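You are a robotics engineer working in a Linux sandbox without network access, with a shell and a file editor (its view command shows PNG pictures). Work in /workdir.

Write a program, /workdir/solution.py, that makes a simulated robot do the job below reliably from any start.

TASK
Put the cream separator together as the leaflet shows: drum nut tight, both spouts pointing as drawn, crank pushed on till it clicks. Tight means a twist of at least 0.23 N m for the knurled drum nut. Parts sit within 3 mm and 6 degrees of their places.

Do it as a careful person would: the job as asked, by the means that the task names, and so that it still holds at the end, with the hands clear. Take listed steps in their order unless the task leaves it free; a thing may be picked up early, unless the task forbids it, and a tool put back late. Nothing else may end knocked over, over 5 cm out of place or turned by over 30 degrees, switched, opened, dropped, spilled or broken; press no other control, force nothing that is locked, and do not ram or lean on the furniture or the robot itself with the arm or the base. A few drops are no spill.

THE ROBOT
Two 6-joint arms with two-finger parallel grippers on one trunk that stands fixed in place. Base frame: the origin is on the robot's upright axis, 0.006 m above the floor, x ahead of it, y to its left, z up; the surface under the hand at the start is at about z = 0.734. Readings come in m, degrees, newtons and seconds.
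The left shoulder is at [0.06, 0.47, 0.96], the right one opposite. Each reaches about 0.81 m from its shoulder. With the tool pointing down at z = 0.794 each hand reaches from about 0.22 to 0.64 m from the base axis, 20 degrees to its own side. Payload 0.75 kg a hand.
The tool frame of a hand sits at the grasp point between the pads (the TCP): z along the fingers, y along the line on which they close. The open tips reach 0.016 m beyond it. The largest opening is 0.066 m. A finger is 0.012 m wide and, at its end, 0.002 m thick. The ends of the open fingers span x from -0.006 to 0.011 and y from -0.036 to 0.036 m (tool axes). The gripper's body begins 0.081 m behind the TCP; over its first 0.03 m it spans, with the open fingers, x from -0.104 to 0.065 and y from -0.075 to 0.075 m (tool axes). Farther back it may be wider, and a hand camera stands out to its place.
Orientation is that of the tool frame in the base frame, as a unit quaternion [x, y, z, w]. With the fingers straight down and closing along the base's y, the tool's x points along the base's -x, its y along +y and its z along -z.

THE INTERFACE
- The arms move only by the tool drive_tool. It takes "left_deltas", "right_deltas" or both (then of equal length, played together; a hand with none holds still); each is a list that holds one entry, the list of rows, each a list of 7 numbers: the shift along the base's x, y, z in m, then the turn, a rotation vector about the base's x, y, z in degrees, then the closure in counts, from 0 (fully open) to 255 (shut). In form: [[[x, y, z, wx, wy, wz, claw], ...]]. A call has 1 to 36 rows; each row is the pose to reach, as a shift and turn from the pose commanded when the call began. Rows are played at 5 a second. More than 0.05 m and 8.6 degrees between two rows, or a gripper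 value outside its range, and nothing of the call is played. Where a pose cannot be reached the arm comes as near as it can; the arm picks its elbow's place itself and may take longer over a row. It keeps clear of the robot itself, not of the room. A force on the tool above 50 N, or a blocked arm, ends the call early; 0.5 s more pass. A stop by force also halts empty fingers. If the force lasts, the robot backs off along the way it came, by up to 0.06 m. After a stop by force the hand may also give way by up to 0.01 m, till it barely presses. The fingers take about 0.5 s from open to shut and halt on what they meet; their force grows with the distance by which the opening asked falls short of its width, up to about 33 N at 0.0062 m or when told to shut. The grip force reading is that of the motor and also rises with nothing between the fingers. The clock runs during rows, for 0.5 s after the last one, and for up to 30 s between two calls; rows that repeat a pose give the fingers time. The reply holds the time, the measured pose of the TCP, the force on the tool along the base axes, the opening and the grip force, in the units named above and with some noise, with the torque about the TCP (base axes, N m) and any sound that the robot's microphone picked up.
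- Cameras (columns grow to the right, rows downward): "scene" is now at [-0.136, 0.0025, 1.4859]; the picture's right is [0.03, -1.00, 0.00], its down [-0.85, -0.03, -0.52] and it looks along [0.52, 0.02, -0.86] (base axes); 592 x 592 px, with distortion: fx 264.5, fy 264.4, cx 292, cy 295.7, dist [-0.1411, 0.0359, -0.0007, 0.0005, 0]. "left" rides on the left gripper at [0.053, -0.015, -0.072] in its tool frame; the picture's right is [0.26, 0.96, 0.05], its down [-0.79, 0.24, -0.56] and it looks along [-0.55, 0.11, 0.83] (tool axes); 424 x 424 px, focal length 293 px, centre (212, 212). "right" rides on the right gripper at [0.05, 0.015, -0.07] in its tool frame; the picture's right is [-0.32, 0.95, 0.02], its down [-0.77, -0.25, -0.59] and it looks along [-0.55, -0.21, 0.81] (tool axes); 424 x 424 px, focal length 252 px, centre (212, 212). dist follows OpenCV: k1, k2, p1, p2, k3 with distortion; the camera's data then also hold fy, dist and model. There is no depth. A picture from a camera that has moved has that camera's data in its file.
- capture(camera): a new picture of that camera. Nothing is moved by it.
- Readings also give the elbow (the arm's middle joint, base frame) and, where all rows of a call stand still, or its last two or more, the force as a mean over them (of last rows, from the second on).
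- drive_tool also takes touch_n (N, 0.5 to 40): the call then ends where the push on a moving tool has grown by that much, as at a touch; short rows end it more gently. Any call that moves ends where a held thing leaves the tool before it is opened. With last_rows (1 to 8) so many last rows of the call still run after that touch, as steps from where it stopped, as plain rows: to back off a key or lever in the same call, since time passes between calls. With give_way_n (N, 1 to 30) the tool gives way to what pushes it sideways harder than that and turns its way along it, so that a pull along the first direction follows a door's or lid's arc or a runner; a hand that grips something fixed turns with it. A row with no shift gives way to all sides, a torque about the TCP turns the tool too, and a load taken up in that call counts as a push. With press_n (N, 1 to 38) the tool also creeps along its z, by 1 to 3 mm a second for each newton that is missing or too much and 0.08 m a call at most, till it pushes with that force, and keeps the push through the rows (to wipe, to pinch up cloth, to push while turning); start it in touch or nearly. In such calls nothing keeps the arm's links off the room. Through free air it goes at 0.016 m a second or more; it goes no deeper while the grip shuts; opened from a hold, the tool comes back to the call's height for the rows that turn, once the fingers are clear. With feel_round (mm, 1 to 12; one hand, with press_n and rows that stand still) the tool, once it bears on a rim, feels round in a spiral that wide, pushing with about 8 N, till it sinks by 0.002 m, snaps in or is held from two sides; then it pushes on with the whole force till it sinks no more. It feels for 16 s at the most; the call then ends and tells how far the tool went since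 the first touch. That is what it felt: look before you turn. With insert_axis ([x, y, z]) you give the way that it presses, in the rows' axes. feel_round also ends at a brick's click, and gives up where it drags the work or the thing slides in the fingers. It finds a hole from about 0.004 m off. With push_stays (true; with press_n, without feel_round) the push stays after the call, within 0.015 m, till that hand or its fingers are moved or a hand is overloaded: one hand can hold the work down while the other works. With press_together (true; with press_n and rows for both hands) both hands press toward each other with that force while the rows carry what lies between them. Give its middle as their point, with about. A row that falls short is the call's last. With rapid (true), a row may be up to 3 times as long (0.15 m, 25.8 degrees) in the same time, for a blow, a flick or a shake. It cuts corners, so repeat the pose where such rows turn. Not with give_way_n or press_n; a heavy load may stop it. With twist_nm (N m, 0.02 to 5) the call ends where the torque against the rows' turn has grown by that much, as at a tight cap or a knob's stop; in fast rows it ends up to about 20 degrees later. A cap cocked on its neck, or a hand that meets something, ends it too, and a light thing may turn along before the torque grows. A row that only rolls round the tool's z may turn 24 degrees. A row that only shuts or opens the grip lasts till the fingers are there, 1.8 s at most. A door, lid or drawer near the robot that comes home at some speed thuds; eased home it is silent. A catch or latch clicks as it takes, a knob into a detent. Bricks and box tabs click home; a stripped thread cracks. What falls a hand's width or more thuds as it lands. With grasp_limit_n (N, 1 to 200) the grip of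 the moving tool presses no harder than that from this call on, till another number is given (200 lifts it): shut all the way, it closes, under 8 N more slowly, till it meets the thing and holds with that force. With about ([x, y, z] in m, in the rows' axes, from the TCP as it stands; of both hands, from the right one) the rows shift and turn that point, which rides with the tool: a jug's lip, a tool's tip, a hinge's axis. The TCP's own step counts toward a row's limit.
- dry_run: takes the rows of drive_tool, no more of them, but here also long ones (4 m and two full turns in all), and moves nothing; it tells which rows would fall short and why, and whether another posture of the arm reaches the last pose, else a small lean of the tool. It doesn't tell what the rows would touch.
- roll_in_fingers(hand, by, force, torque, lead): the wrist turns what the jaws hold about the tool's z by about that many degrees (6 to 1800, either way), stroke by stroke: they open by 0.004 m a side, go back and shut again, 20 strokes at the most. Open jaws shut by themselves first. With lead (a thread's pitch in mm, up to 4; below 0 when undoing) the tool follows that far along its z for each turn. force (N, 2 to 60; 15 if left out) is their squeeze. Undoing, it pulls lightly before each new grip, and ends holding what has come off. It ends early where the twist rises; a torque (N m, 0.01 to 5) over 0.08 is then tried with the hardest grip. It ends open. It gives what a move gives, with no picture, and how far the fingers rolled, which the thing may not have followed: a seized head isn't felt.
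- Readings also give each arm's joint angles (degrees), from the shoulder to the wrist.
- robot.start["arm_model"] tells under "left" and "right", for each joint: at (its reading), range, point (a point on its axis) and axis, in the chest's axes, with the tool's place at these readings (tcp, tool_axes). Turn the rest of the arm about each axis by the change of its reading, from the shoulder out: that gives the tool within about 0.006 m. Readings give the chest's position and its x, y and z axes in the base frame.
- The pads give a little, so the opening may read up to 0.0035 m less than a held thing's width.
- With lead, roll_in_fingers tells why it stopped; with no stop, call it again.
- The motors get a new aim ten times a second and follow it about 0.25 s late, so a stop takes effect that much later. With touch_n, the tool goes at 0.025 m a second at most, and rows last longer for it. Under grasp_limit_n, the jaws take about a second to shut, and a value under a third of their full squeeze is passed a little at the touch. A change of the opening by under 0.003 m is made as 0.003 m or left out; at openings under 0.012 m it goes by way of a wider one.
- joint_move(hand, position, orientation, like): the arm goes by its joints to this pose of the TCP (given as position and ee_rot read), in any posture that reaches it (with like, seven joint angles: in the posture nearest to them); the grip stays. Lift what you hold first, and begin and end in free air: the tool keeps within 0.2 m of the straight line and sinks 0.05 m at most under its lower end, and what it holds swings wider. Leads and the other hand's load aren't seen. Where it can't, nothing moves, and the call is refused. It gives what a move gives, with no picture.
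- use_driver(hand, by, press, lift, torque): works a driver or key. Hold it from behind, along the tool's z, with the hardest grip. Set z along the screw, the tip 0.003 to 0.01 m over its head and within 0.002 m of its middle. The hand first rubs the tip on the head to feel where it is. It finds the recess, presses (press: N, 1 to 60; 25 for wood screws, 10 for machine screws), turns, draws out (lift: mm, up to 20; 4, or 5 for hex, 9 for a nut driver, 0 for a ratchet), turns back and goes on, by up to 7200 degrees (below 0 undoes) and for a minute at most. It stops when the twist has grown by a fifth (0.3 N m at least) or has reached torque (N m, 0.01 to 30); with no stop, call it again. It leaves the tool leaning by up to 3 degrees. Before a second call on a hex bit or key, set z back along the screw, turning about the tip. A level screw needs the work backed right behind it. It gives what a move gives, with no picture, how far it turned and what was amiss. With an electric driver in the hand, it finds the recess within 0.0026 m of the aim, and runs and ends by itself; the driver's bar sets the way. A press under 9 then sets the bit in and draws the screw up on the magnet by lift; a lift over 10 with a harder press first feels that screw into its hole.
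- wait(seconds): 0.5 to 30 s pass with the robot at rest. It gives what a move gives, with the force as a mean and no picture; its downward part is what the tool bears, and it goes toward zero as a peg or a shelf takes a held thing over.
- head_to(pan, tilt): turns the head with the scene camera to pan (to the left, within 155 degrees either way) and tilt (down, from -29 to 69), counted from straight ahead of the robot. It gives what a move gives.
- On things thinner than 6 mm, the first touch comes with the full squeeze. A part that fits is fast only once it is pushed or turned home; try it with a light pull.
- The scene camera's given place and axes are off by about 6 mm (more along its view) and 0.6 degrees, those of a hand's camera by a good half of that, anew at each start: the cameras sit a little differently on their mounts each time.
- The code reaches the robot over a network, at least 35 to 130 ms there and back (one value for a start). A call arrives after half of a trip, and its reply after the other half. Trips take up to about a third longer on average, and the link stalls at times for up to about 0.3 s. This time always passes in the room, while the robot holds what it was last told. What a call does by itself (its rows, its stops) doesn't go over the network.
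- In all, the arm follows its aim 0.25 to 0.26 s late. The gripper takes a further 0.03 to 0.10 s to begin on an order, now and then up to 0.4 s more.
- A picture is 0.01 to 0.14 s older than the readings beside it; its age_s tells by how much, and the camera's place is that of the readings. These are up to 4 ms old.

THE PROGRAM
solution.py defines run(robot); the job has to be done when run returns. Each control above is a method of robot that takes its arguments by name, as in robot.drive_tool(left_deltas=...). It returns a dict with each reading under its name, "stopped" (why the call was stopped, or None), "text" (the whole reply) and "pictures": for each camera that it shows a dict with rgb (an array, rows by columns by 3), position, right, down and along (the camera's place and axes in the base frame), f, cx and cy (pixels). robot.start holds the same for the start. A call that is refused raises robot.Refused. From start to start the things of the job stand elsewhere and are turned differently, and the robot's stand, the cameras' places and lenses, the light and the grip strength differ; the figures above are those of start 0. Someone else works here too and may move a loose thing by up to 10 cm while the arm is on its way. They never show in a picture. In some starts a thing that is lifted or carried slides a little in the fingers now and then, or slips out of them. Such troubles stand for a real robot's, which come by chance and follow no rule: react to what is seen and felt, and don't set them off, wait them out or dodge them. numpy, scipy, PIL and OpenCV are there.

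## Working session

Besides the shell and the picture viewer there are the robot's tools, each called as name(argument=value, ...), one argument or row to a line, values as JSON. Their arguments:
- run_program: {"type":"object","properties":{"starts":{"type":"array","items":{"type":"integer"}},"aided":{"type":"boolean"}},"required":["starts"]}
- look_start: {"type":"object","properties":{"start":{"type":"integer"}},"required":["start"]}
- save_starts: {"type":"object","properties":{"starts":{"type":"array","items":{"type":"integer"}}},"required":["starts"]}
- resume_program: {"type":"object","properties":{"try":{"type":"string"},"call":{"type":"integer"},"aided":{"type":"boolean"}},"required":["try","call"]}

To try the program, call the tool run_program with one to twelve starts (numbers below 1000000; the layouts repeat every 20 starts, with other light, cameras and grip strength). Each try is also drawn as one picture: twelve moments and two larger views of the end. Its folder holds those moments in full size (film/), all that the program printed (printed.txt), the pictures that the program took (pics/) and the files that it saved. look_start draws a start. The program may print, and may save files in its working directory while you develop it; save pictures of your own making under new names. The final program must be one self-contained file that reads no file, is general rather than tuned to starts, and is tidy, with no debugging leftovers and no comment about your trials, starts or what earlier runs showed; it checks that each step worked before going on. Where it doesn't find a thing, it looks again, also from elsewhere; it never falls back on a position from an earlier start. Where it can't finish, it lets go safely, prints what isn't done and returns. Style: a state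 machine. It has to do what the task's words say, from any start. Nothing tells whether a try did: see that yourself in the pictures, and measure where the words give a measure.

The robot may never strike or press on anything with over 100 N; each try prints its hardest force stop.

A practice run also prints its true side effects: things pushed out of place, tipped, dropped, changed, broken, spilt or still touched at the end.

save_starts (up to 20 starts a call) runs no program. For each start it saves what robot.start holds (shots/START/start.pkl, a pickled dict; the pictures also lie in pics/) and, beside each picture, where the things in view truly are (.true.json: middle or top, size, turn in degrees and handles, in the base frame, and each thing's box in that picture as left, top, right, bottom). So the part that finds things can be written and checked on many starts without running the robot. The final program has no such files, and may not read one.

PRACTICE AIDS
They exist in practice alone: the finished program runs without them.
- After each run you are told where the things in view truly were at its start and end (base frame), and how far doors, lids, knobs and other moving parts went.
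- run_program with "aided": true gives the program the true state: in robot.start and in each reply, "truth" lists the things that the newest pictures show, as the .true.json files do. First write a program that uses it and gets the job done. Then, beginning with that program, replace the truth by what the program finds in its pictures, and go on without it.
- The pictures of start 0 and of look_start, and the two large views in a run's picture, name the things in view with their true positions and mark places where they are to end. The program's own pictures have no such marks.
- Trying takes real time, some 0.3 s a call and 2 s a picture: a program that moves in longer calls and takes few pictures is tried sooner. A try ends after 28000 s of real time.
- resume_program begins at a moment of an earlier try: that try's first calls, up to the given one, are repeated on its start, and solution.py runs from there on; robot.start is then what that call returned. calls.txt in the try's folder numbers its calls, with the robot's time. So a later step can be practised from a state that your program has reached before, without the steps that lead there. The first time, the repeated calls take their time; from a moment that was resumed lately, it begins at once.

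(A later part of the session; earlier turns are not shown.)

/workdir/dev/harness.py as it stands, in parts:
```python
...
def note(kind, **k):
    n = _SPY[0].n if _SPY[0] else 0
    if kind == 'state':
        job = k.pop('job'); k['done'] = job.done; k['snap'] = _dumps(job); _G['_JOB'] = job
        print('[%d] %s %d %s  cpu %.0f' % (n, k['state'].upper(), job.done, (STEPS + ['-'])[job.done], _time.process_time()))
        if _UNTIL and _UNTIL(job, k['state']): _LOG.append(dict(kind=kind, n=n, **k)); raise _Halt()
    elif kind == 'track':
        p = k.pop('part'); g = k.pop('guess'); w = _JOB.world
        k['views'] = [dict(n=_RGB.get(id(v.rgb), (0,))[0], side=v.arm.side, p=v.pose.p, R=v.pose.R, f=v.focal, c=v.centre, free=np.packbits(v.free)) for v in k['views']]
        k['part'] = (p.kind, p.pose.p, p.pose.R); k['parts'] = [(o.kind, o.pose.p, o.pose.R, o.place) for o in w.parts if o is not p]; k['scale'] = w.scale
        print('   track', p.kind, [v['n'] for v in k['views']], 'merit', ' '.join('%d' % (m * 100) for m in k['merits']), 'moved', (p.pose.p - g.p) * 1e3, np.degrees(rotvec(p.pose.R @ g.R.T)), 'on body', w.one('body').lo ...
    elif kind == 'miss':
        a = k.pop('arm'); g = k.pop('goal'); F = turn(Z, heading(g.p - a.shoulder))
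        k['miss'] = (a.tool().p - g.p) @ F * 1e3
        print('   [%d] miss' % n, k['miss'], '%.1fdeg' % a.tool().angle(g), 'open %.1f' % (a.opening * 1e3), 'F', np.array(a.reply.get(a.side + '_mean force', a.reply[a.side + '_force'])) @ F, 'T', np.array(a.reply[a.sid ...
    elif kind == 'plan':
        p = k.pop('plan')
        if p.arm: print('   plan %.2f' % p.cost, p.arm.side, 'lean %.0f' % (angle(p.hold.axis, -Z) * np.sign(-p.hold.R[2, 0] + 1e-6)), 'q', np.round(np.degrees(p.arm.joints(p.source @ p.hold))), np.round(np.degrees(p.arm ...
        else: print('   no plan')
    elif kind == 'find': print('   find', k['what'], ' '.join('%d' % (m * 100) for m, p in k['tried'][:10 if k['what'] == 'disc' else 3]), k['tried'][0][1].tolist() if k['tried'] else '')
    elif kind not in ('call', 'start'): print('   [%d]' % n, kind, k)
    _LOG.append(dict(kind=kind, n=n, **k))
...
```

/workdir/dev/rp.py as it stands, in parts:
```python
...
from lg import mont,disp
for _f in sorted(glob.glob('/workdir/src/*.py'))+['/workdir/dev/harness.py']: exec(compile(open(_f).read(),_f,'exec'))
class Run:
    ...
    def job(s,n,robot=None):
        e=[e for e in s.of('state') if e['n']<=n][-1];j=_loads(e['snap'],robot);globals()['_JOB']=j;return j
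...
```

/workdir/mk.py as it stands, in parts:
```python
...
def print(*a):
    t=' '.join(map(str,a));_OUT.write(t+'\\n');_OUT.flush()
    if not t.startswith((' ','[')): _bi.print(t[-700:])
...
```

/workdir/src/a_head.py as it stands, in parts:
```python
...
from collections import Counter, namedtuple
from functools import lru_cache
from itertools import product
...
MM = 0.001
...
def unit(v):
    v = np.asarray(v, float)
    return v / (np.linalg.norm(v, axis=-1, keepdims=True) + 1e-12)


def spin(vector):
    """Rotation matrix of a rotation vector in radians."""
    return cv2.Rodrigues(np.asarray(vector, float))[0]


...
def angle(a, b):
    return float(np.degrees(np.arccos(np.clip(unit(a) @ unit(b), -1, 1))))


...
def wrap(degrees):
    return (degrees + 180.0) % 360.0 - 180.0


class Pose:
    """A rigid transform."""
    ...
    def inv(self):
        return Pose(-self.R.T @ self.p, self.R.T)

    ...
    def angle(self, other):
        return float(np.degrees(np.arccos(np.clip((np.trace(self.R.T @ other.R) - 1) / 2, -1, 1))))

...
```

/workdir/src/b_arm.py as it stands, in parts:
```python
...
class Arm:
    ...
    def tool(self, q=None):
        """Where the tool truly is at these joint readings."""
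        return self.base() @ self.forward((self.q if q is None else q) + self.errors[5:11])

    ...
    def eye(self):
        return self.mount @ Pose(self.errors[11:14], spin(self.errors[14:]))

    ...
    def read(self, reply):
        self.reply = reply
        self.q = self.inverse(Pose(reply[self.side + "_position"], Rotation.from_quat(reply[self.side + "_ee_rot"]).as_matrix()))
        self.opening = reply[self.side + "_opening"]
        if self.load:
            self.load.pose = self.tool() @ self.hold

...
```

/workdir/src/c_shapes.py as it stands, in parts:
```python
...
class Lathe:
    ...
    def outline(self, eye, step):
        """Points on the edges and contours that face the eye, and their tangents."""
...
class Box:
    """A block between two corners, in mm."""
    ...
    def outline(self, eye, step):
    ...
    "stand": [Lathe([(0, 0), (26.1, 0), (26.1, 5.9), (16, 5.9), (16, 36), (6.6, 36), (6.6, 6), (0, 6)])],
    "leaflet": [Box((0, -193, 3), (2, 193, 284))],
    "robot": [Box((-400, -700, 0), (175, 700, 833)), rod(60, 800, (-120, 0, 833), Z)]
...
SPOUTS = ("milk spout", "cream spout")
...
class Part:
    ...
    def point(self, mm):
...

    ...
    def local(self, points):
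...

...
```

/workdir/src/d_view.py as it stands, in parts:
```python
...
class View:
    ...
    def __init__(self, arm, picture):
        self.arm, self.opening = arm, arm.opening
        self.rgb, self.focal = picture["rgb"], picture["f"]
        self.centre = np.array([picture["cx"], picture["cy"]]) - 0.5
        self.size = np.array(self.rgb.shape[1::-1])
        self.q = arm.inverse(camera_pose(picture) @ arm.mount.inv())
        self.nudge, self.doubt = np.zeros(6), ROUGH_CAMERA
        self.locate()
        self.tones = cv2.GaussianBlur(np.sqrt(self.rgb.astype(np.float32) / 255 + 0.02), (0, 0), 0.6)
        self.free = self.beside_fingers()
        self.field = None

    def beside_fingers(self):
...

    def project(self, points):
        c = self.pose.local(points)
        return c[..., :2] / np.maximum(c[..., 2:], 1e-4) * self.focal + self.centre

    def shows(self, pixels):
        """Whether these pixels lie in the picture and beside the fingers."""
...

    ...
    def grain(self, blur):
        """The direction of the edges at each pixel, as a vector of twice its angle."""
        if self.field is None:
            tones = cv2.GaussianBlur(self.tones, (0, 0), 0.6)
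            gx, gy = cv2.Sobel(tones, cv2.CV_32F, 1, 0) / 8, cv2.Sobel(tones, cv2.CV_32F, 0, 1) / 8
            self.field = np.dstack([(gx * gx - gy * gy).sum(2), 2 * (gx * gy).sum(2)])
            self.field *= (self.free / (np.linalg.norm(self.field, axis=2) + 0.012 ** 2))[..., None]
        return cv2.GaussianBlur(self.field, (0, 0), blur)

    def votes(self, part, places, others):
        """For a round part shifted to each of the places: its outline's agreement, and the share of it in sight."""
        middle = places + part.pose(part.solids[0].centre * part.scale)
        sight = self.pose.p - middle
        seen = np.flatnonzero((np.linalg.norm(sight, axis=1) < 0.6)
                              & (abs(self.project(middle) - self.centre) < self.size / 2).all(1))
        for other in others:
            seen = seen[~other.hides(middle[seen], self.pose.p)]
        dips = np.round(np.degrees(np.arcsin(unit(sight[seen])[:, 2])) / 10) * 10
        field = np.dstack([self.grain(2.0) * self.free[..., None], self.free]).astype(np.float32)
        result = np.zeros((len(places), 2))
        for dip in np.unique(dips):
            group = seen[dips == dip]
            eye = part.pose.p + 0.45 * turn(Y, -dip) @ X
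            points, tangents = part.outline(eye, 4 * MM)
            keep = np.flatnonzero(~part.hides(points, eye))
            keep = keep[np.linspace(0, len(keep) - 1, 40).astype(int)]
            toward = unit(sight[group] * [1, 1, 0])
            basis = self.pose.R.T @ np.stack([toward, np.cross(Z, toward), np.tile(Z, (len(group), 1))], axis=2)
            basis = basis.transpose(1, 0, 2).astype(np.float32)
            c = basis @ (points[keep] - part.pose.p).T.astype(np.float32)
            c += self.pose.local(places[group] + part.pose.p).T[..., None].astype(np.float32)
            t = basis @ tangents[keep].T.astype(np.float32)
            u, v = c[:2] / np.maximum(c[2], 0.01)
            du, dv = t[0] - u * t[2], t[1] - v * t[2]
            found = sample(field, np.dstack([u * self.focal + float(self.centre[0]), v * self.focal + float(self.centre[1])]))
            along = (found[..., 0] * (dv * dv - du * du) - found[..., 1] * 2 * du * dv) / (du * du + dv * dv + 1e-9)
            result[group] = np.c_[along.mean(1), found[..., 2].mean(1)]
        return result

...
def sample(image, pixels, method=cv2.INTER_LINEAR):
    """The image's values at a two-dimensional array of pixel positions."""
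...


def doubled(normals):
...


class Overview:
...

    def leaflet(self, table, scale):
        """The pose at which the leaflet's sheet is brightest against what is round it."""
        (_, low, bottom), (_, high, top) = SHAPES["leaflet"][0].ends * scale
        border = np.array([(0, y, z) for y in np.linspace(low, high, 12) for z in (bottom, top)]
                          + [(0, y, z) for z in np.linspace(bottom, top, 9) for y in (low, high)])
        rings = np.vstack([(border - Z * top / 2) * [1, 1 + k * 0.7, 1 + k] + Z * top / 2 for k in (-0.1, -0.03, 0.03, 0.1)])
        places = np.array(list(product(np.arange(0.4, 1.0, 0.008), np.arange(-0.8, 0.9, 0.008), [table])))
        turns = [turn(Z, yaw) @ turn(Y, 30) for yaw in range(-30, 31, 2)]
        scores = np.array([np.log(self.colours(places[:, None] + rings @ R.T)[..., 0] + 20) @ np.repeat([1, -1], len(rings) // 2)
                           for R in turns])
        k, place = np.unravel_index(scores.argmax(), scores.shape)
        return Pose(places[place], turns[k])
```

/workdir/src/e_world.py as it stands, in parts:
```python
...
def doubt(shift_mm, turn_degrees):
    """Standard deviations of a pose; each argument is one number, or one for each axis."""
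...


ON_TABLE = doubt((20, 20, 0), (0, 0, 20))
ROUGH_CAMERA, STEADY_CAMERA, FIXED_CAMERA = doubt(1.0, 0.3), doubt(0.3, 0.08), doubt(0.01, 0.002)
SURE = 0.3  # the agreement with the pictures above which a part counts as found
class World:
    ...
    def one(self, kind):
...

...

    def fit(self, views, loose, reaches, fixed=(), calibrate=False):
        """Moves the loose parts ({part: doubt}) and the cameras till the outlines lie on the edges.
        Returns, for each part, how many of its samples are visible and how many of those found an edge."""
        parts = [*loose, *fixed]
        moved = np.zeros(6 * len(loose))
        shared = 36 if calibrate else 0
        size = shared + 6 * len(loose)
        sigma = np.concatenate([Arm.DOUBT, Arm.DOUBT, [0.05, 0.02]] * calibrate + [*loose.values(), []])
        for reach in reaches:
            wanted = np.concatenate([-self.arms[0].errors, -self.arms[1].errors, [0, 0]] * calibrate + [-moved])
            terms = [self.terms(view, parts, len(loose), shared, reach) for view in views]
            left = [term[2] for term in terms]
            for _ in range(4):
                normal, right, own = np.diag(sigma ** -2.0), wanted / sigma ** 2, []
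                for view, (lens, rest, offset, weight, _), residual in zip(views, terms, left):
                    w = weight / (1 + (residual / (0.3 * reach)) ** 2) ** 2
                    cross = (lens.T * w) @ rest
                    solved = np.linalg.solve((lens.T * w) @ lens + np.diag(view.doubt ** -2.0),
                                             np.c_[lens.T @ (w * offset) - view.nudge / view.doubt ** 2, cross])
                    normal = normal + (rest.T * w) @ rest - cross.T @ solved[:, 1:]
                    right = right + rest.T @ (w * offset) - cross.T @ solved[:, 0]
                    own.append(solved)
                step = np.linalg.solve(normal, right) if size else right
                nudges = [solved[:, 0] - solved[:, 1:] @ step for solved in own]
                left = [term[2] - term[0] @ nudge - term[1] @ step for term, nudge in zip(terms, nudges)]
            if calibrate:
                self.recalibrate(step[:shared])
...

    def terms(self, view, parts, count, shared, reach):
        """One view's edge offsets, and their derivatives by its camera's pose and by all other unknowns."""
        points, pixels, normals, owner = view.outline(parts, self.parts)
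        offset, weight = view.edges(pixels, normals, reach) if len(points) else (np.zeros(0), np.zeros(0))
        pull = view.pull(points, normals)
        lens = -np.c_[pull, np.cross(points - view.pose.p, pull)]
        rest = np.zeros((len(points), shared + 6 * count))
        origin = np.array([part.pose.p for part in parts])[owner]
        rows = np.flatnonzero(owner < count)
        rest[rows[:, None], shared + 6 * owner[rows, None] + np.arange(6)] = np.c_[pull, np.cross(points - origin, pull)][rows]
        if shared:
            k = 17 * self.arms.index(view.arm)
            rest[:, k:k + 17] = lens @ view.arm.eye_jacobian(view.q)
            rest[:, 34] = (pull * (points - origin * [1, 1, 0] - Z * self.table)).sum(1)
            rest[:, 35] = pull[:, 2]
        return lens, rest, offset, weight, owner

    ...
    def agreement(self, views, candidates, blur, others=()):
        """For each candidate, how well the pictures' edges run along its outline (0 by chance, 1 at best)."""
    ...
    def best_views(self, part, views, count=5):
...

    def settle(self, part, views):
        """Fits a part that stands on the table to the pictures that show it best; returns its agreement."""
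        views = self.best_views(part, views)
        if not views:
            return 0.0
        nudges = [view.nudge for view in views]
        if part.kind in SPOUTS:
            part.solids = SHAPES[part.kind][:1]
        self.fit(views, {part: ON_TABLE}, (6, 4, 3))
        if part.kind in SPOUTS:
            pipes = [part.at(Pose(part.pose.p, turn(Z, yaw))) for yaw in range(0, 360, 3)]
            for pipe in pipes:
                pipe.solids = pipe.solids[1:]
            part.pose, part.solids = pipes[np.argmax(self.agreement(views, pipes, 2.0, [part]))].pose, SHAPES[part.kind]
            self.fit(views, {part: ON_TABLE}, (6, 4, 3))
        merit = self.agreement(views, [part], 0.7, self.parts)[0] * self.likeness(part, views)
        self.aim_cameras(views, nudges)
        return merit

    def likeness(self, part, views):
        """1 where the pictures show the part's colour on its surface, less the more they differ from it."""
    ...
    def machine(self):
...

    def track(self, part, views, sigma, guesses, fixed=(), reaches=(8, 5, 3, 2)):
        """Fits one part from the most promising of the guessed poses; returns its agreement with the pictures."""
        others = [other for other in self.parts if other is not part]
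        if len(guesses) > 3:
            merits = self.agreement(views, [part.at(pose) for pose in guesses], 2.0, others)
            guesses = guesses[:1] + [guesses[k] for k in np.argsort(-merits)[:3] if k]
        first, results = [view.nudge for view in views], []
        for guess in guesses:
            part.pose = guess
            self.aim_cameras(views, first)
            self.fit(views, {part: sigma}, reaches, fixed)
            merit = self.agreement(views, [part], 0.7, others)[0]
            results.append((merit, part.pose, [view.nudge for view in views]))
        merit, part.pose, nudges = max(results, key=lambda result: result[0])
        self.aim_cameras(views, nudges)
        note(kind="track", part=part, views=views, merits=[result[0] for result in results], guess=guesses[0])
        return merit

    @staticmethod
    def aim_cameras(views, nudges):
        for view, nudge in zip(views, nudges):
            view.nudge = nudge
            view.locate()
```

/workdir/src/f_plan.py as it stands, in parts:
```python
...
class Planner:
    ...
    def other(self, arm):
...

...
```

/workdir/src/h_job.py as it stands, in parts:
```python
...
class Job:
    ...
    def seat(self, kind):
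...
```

View /workdir/tmp/a.png

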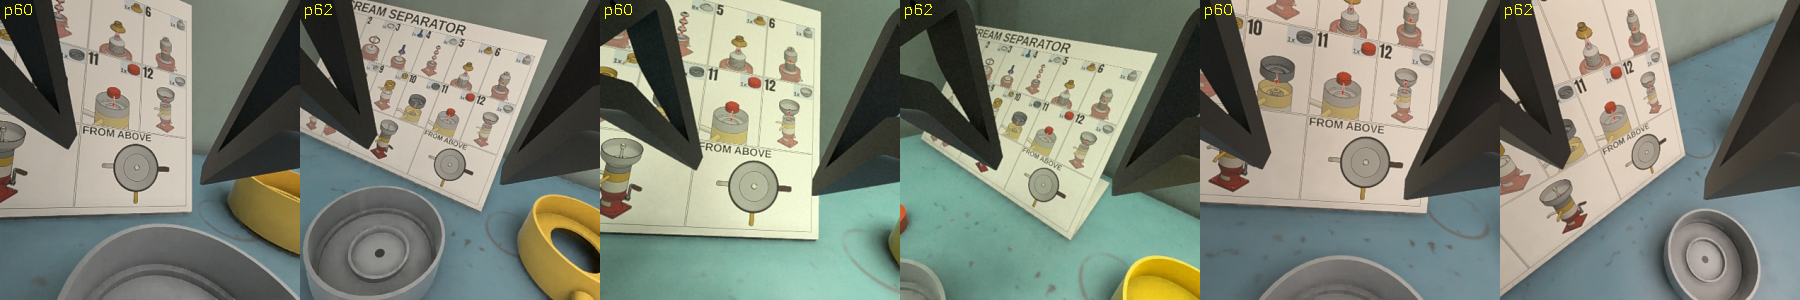

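```bash
cd /workdir && python - <<'E'
s=open('src/e_world.py').read()
i=s.index("    def track(self");j=s.index("    @staticmethod\n    def aim_cameras")
s=s[:i]+'''    def track(self, part, views, sigma, guesses, fixed=(), allowed=lambda pose: True):
        """Fits one part from the most promising of the guessed poses; returns its agreement with the pictures."""
        others = [other for other in self.parts if other is not part and np.linalg.norm(other.middle - part.middle) < 0.3]
        still = [view.frozen() for view in views]
        results = [(-1.0, guesses[0])]
        for guess in guesses:
            part.pose = guess
            self.fit(still, {part: sigma}, (4, 3, 2), hiding=others)
            if allowed(part.pose):
                results.append((self.agreement(still, [part], 0.7, others)[0], part.pose))
        merit, part.pose = max(results, key=lambda result: result[0])
        if fixed and merit > 0:
            self.fit(views, {part: sigma}, (3, 2), fixed, hiding=others)
            merit = self.agreement(views, [part], 0.7, others)[0]
        note(kind="track", part=part, views=views, merits=[merit] + [result[0] for result in results[1:]], guess=guesses[0])
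        return merit

    def scatter(self, part, views, frame, sigma, count=4):
        """The part's pose, and the few others that suit the pictures best among many random moves in this frame."""
        outlines = []
        for view in views:
            points, _, normals, _ = view.outline([part], self.parts, 7)
            if len(points):
                outlines.append((view, frame.local(points).astype(np.float32), doubled(normals).ravel().astype(np.float32)))

        def merits(moves, blur):
            total, turns = np.zeros(len(moves)), Rotation.from_rotvec(moves[:, 3:]).as_matrix()
            for view, points, normals in outlines:
                lens = view.pose.inv() @ frame
                c = (lens.R @ turns).astype(np.float32) @ points.T + lens(moves[:, :3]).astype(np.float32)[..., None]
                pixels = (c[:, :2] * view.focal / np.maximum(c[:, 2:], 0.01)).transpose(0, 2, 1) + view.centre.astype(np.float32)
                total += sample(view.grain(blur), pixels).reshape(len(moves), -1) @ normals
            return total

        random = np.random.default_rng(0)
        moves = random.normal(size=(5000, 6)) * sigma * random.uniform(0.2, 1, (5000, 1))
        moves = moves[np.argsort(-merits(moves, 3.0))[:24]]
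        for blur, size in ((2.5, 1.2), (2.0, 0.8), (1.5, 0.5), (1.0, 0.3)):
            steps = random.normal(size=(len(moves), 60, 6)) * np.minimum(sigma, doubt(size, 1.5 * size))
            tried = moves[:, None] + steps * np.linspace(0, 1, 60)[:, None] ** 0.5
            scores = merits(tried.reshape(-1, 6), blur).reshape(len(moves), -1)
            moves = tried[np.arange(len(moves)), scores.argmax(1)]
        poses = [part.pose]
        for move in moves[np.argsort(-scores.max(1))]:
            pose = frame @ Pose(move[:3], spin(move[3:])) @ frame.inv() @ part.pose
            if all(np.linalg.norm(pose.p - other.p) > MM or angle(pose.axis, other.axis) > 2 for other in poses):
                poses.append(pose)
        return poses[:count + 1]

'''+s[j:]
s=s.replace("def fit(self, views, loose, reaches, fixed=(), calibrate=False):","def fit(self, views, loose, reaches, fixed=(), calibrate=False, hiding=None):")
s=s.replace("terms = [self.terms(view, parts, len(loose), shared, reach) for view in views]","terms = [self.terms(view, parts, hiding, len(loose), shared, reach) for view in views]")
s=s.replace("        parts = [*loose, *fixed]\n","        parts, hiding = [*loose, *fixed], self.parts if hiding is None else hiding\n")
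s=s.replace("def terms(self, view, parts, count, shared, reach):","def terms(self, view, parts, hiding, count, shared, reach):").replace("view.outline(parts, self.parts)\n","view.outline(parts, hiding)\n")
s=s.replace('''        nudges = [view.nudge for view in views]
        if part.kind in SPOUTS:''','''        if part.kind in SPOUTS:''').replace("        views = self.best_views(part, views)\n        if not views","        views = [view.frozen() for view in self.best_views(part, views)]\n        if not views")
s=s.replace('''        merit = self.agreement(views, [part], 0.7, self.parts)[0] * self.likeness(part, views)
        self.aim_cameras(views, nudges)
        return merit
''','''        return self.agreement(views, [part], 0.7, self.parts)[0] * self.likeness(part, views)
''')
s=s.replace("views = [view.frozen() for view in self.best_views(part, views)]","views = [copy(view) for view in self.best_views(part, views)]")
s=s[:s.index("\n    @staticmethod\n    def aim_cameras")]
s=s.replace("np.c_[lens.T @ (w * offset) - view.nudge / view.doubt ** 2, cross])","np.c_[lens.T @ (w * offset) + (view.anchor - view.nudge) / view.doubt ** 2, cross])")
s=s.replace("ROUGH_CAMERA, STEADY_CAMERA, FIXED_CAMERA = doubt(1.0, 0.3), doubt(0.3, 0.08), doubt(0.01, 0.002)","ROUGH_CAMERA, STEADY_CAMERA = doubt(1.0, 0.3), doubt(0.3, 0.08)")
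open('src/e_world.py','w').write(s)
s=open('src/d_view.py').read()
s=s.replace("self.nudge, self.doubt = np.zeros(6), ROUGH_CAMERA","self.nudge, self.anchor, self.doubt = np.zeros(6), np.zeros(6), ROUGH_CAMERA")
s=s.replace('''    def project(self, points):''','''    def frozen(self):
        """A copy whose camera stays where it is during fits."""
        view = copy(self)
        view.anchor, view.doubt = self.nudge, doubt(0, 0)
        return view

    def project(self, points):''',1)
s=s.replace("        self.field = None\n","        self.fields = {}\n")
i=s.index("        if self.field is None:");j=s.index("    def votes")
s=s[:i]+'''        if not self.fields:
            tones = cv2.GaussianBlur(self.tones, (0, 0), 0.6)
            gx, gy = cv2.Sobel(tones, cv2.CV_32F, 1, 0) / 8, cv2.Sobel(tones, cv2.CV_32F, 0, 1) / 8
            field = np.dstack([(gx * gx - gy * gy).sum(2), 2 * (gx * gy).sum(2)])
            self.fields[0] = field * (self.free / (np.linalg.norm(field, axis=2) + 0.012 ** 2))[..., None]
        if blur not in self.fields:
            self.fields[blur] = cv2.GaussianBlur(self.fields[0], (0, 0), blur)
        return self.fields[blur]

'''+s[j:]
s+='''

DRAWING = (0, -131, 41)  # on the leaflet, in mm: the middle of the machine as drawn from above


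def read_drawing(view, leaflet):
    """The line of sight to the view from above, and in it each spout's bearing on the body; None if unclear."""
    right, up = np.meshgrid(np.arange(-90, 90, 0.6), np.arange(-90, 90, 0.6))
    points = leaflet.point(np.dstack([0 * up, -right, up]) + DRAWING)
    pixels = view.project(points)
    tones = cv2.GaussianBlur(2 * np.log(sample(view.tones, pixels)), (0, 0), 0.7)
    slope = np.dstack(np.gradient(cv2.GaussianBlur(tones[..., 1], (0, 0), 1.5))[::-1])
    slope *= (view.shows(pixels) / (np.linalg.norm(slope, axis=2) + 0.03))[..., None]
    offsets = np.dstack(np.meshgrid(np.arange(-62, 63.0), np.arange(-62, 63.0)))
    circles = []
    for radius in range(26, 58):
        kernel = unit(offsets) * np.maximum(0, 1 - abs(np.linalg.norm(offsets, axis=2, keepdims=True) - radius)) / (2 * np.pi * radius)
        score = sum(cv2.filter2D(slope[..., k], -1, kernel[..., k]) for k in (0, 1))
        circles.append((score.max(), radius, *np.unravel_index(score.argmax(), score.shape)))
    merit, radius, row, column = max(circles)
    degrees = np.arange(360.0)
    band = [column, row] + radius * np.linspace(1.08, 1.24, 6)[:, None, None] * np.c_[np.cos(np.radians(degrees)), np.sin(np.radians(degrees))]
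    if merit < 0.45 or sample(view.shows(pixels).astype(np.float32), band).min() < 1:
        return None
    shade = sample(tones, band).mean(0)
    shade = np.median(shade, axis=0) - shade
    apart = abs(wrap(degrees[:, None] - degrees))
    stubs = []
    for signal in (shade[:, 0], shade[:, 2] - shade[:, 0], shade[:, 0]):  # the crank, the yellow spout, the white one
        signal = signal * np.all([abs(wrap(degrees - at)) > 12 for at, _ in stubs], axis=0)
        strength = (apart < 7) @ signal / 13
        weight = np.maximum(signal, 0) * (apart[strength.argmax()] < 11) + 1e-9
        stubs.append((strength.argmax() + wrap(degrees - strength.argmax()) @ weight / weight.sum(), strength.max()))
    note(kind="drawing", merit=merit, radius=radius, stubs=np.round(stubs, 2).tolist())
    (crank, dark), (cream, yellow), (milk, pale) = stubs
    if dark < 0.4 or yellow < 0.12 or pale < 0.08:
        return None
    return unit(points[row, column] - view.pose.p), wrap(np.array([milk, cream]) - crank - 90)
'''
s=s.replace("def leaflet(self, table, scale):","def leaflet(self, table):").replace('''SHAPES["leaflet"][0].ends * scale''','''SHAPES["leaflet"][0].ends''')
open('src/d_view.py','w').write(s)
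s=open('src/a_head.py').read()
s=s.replace("from functools","from copy import copy\nfrom functools")
open('src/a_head.py','w').write(s)
s=open('src/c_shapes.py').read()
s=s.replace("Box((0, -193, 3), (2, 193, 284))","Box((0, -199, 3), (2, 199, 292))")
open('src/c_shapes.py','w').write(s)
s=open('dev/harness.py').read()
s=s.replace(", 'nudge', ['%.1f/%.2f' % (np.linalg.norm(v.nudge[:3]) * 1e3, np.degrees(np.linalg.norm(v.nudge[3:]))) for v in k.pop('raw', [])])",")")
open('dev/harness.py','w').write(s)
E
cd dev; python - <<'E'
from rp import *
for s in(0,3,5):
    R=Run('012:%d'%s);j=R.job(62);lf=j.world.one('leaflet');V=[R.view(n,j) for n in(60,62)];r=[read_drawing(v,lf) for v in V];print([x and x[1] for x in r])
    if all(r):
        M=[np.eye(3)-np.outer(d,d) for d,_ in r];P=np.linalg.solve(sum(M),sum(m@v.pose.p for m,v in zip(M,V)));print('drawing',lf.local(P)*1e3,j.world.one('body').pose.local(P)*1e3)
    for n,ns in((74,(77,76)),(77,(82,83))):
        j=R.job(n);V=[R.view(k,j) for k in ns];w=j.world;a=j.arm;p=j.part;t=time.time()
        if n==77: a.hold=H
        H=a.hold;w.fit(V,{},(6,4,3),w.machine());tool=V[0].pose@a.eye().inv();p.pose=tool@a.hold
        w.track(p,V,doubt(5,8),w.scatter(p,V,tool@Pose([.003,0,.009]),doubt((4,1.5,4),(6,10,6))),w.machine());print('    t',time.time()-t)
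    j=R.job(91);V=[R.view(k,j) for k in(92,93)];w=j.world;p=j.part;p.pose=j.seat('ring');w.fit(V,{},(6,4,3),w.machine())
    w.track(p,V,doubt(5,8),w.scatter(p,V,p.pose,doubt(4,(4,4,0))),w.machine())
E
```

```text
   [0] drawing {'merit': np.float32(0.8469194), 'radius': 43, 'stubs': [[0.77, 0.94], [270.09, 0.53], [179.93, 0.27]]}
   [0] drawing {'merit': np.float32(0.81902546), 'radius': 44, 'stubs': [[0.29, 0.9], [270.1, 0.45], [180.4, 0.25]]}
[array([ 89.2, 179.3]), array([ 90.1, 179.8])]
drawing [   1.2 -120.6   53.9] [263.  279.8  46.1]
   track ring [77, 76] merit 86 82 85 85 85 moved [-1.9  3.3  0.7] [-0.1 -1.1  1.5] on body [ -0.9   0.9 243. ]
    t 0.14584970474243164
   track ring [82, 83] merit 82 65 82 82 82 83 moved [-2.2  3.4  1.3] [-0.  -0.8  1.7] on body [ -0.5   0.3 157.1]
    t 0.16666507720947266
   track ring [92, 93] merit 86 86 moved [0.5 0.2 0.1] [ 0.1  0.5 -0. ] on body [  0.4   0.3 133.5]
   [0] drawing {'merit': np.float32(0.8605368), 'radius': 53, 'stubs': [[0.35, 0.9], [269.66, 0.58], [179.86, 0.26]]}
   [0] drawing {'merit': np.float32(0.806761), 'radius': 51, 'stubs': [[0.32, 0.9], [270.33, 0.46], [179.82, 0.2]]}
[array([ 89.5, 179.3]), array([  89.5, -180. ])]
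drawing [ -40.4 -132.6   31.1] [267.5 296.1  47.1]
   track ring [77, 76] merit 82 50 81 81 81 81 moved [-0.4  2.9  1. ] [1.  0.  0.1] on body [ -1.3   1.6 238.9]
    t 0.15350723266601562
   track ring [82, 83] merit 80 44 79 79 79 81 moved [-1.   2.8  1.2] [0.9 0.5 5.2] on body [ -4.4   4.1 156.1]
    t 0.16699528694152832
   track ring [92, 93] merit 87 62 87 87 87 87 moved [-2.6  4.1  3.3] [-5.  -2.9 -0. ] on body [ -2.4   4.2 136.7]
   [0] drawing {'merit': np.float32(0.84831405), 'radius': 47, 'stubs': [[359.15, 0.85], [269.19, 0.55], [179.63, 0.26]]}
   [0] drawing {'merit': np.float32(0.7882756), 'radius': 48, 'stubs': [[-0.38, 0.81], [268.49, 0.41], [178.12, 0.21]]}
[array([  90.5, -180. ]), array([ 88.5, 178.9])]
drawing [   1.9 -149.    62.5] [243.6 284.1  53.2]
   track ring [77, 76] merit 86 48 85 85 85 moved [-0.6  1.   1.2] [-0.6 -1.   2.2] on body [ -0.5   2.3 253.5]
    t 0.15168070793151855
   track ring [82, 83] merit 81 43 81 81 80 moved [-1.1  0.8  2.3] [-0.2 -0.7  1.2] on body [ -3.6   2.7 158.7]
    t 0.16400885581970215
   track ring [92, 93] merit 83 64 83 82 71 69 moved [-1.8  2.   2.8] [-3.6 -3.4  0. ] on body [ -1.7   2.3 136.4]
```

```bash
cd /workdir && ls -la . src dev && wc -l src/*.py
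```

```text
.:
total 144
drwxr-xr-x 10 agent agent  4096 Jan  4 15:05 .
drwxr-xr-x 22 root  root   4096 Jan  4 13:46 ..
-rw-r--r--  1 agent agent   798 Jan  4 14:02 crop.py
drwxr-xr-x  2 agent agent  4096 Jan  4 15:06 dev
-rwxr-xr-x  1 agent agent  1106 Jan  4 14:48 mk.py
-rw-r--r--  1 agent agent   684 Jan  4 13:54 mo.py
drwxr-xr-x  2 agent agent  4096 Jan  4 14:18 old
drwxr-xr-x  2 agent agent  4096 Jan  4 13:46 pics
drwxr-xr-x 24 agent agent  4096 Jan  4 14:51 runs
drwxr-xr-x 22 agent agent  4096 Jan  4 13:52 shots
-rw-r--r--  1 agent agent   695 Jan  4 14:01 show.py
-rw-r--r--  1 agent agent 78873 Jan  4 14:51 solution.py
drwxr-xr-x  2 agent agent  4096 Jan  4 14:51 src
drwxr-xr-x  3 agent agent  4096 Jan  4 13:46 start0
drwxr-xr-x  2 agent agent  4096 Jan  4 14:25 tmp
-rwxr-xr-x  1 agent agent   639 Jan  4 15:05 tv.py

dev:
total 484
drwxr-xr-x  2 agent agent  4096 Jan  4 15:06 .
drwxr-xr-x 10 agent agent  4096 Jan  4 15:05 ..
-rw-r--r--  1 agent agent 11624 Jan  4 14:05 ba.py
-rw-r--r--  1 agent agent 16918 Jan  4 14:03 cams1.pkl
-rw-r--r--  1 agent agent  1202 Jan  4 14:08 e1.py
-rw-r--r--  1 agent agent  1553 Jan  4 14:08 e2.py
-rw-r--r--  1 agent agent 83420 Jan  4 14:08 err0.pkl
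-rw-r--r--  1 agent agent  1413 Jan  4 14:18 fake.py
-rw-r--r--  1 agent agent   552 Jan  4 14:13 fr.py
-rw-r--r--  1 agent agent  4660 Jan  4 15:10 harness.py
-rw-r--r--  1 agent agent  1660 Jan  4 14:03 init0.py
-rw-r--r--  1 agent agent  1523 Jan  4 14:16 lay.py
-rw-r--r--  1 agent agent   779 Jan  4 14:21 lg.py
-rw-r--r--  1 agent agent  3203 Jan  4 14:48 off.py
-rw-r--r--  1 agent agent   692 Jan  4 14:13 plot.py
-rw-r--r--  1 agent agent  2835 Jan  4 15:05 rp.py
-rw-r--r--  1 agent agent   617 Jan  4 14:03 s1.py
-rw-r--r--  1 agent agent  1896 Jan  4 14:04 s2.py
-rw-r--r--  1 agent agent  1563 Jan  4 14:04 s3.py
-rw-r--r--  1 agent agent  2890 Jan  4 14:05 s4.py
-rw-r--r--  1 agent agent  1329 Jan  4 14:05 s5.py
-rw-r--r--  1 agent agent   932 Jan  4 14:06 s6.py
-rw-r--r--  1 agent agent  1214 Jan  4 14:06 s7.py
-rw-r--r--  1 agent agent 42654 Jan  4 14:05 state.pkl
-rw-r--r--  1 agent agent 49594 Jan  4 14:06 state2.pkl
-rw-r--r--  1 agent agent 51219 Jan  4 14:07 state3.pkl
-rw-r--r--  1 agent agent  1367 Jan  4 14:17 t1.py
-rw-r--r--  1 agent agent  1800 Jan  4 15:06 t10.py
-rw-r--r--  1 agent agent   486 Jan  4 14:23 t2.py
-rw-r--r--  1 agent agent  1252 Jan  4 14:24 t3.py
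-rw-r--r--  1 agent agent  1621 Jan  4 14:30 t4.py
-rw-r--r--  1 agent agent   267 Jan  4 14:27 t5.py
-rw-r--r--  1 agent agent  1278 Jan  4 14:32 t6.py
-rw-r--r--  1 agent agent   917 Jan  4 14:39 t7.py
-rw-r--r--  1 agent agent   311 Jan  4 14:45 t8.py
-rw-r--r--  1 agent agent  1004 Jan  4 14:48 t9.py
-rw-r--r--  1 agent agent   752 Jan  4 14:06 v.py
-rw-r--r--  1 agent agent  6074 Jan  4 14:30 w0.pkl
-rw-r--r--  1 agent agent  6074 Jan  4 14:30 w1.pkl
-rw-r--r--  1 agent agent  6074 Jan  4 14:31 w2.pkl
-rw-r--r--  1 agent agent  6074 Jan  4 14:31 w3.pkl
-rw-r--r--  1 agent agent  6074 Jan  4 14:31 w4.pkl
-rw-r--r--  1 agent agent  6074 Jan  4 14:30 w5.pkl
-rw-r--r--  1 agent agent  6074 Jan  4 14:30 w6.pkl
-rw-r--r--  1 agent agent  6074 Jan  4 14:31 w7.pkl
-rw-r--r--  1 agent agent  6074 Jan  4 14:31 w8.pkl
-rw-r--r--  1 agent agent  6074 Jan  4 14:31 w9.pkl
-rw-r--r--  1 agent agent   844 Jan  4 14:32 x_grip.py
-rw-r--r--  1 agent agent  1332 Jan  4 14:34 x_rep.py
-rw-r--r--  1 agent agent  2748 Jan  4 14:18 x_survey.py

src:
total 96
drwxr-xr-x  2 agent agent  4096 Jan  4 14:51 .
drwxr-xr-x 10 agent agent  4096 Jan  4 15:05 ..
-rw-r--r--  1 agent agent  2379 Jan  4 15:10 a_head.py
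-rw-r--r--  1 agent agent 12074 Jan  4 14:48 b_arm.py
-rw-r--r--  1 agent agent 11649 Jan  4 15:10 c_shapes.py
-rw-r--r--  1 agent agent 12558 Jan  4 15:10 d_view.py
-rw-r--r--  1 agent agent 18689 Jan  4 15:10 e_world.py
-rw-r--r--  1 agent agent  9147 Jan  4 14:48 f_plan.py
-rw-r--r--  1 agent agent 11865 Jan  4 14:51 h_job.py
   89 src/a_head.py
  231 src/b_arm.py
  216 src/c_shapes.py
  220 src/d_view.py
  319 src/e_world.py
  179 src/f_plan.py
  253 src/h_job.py
 1507 total
```

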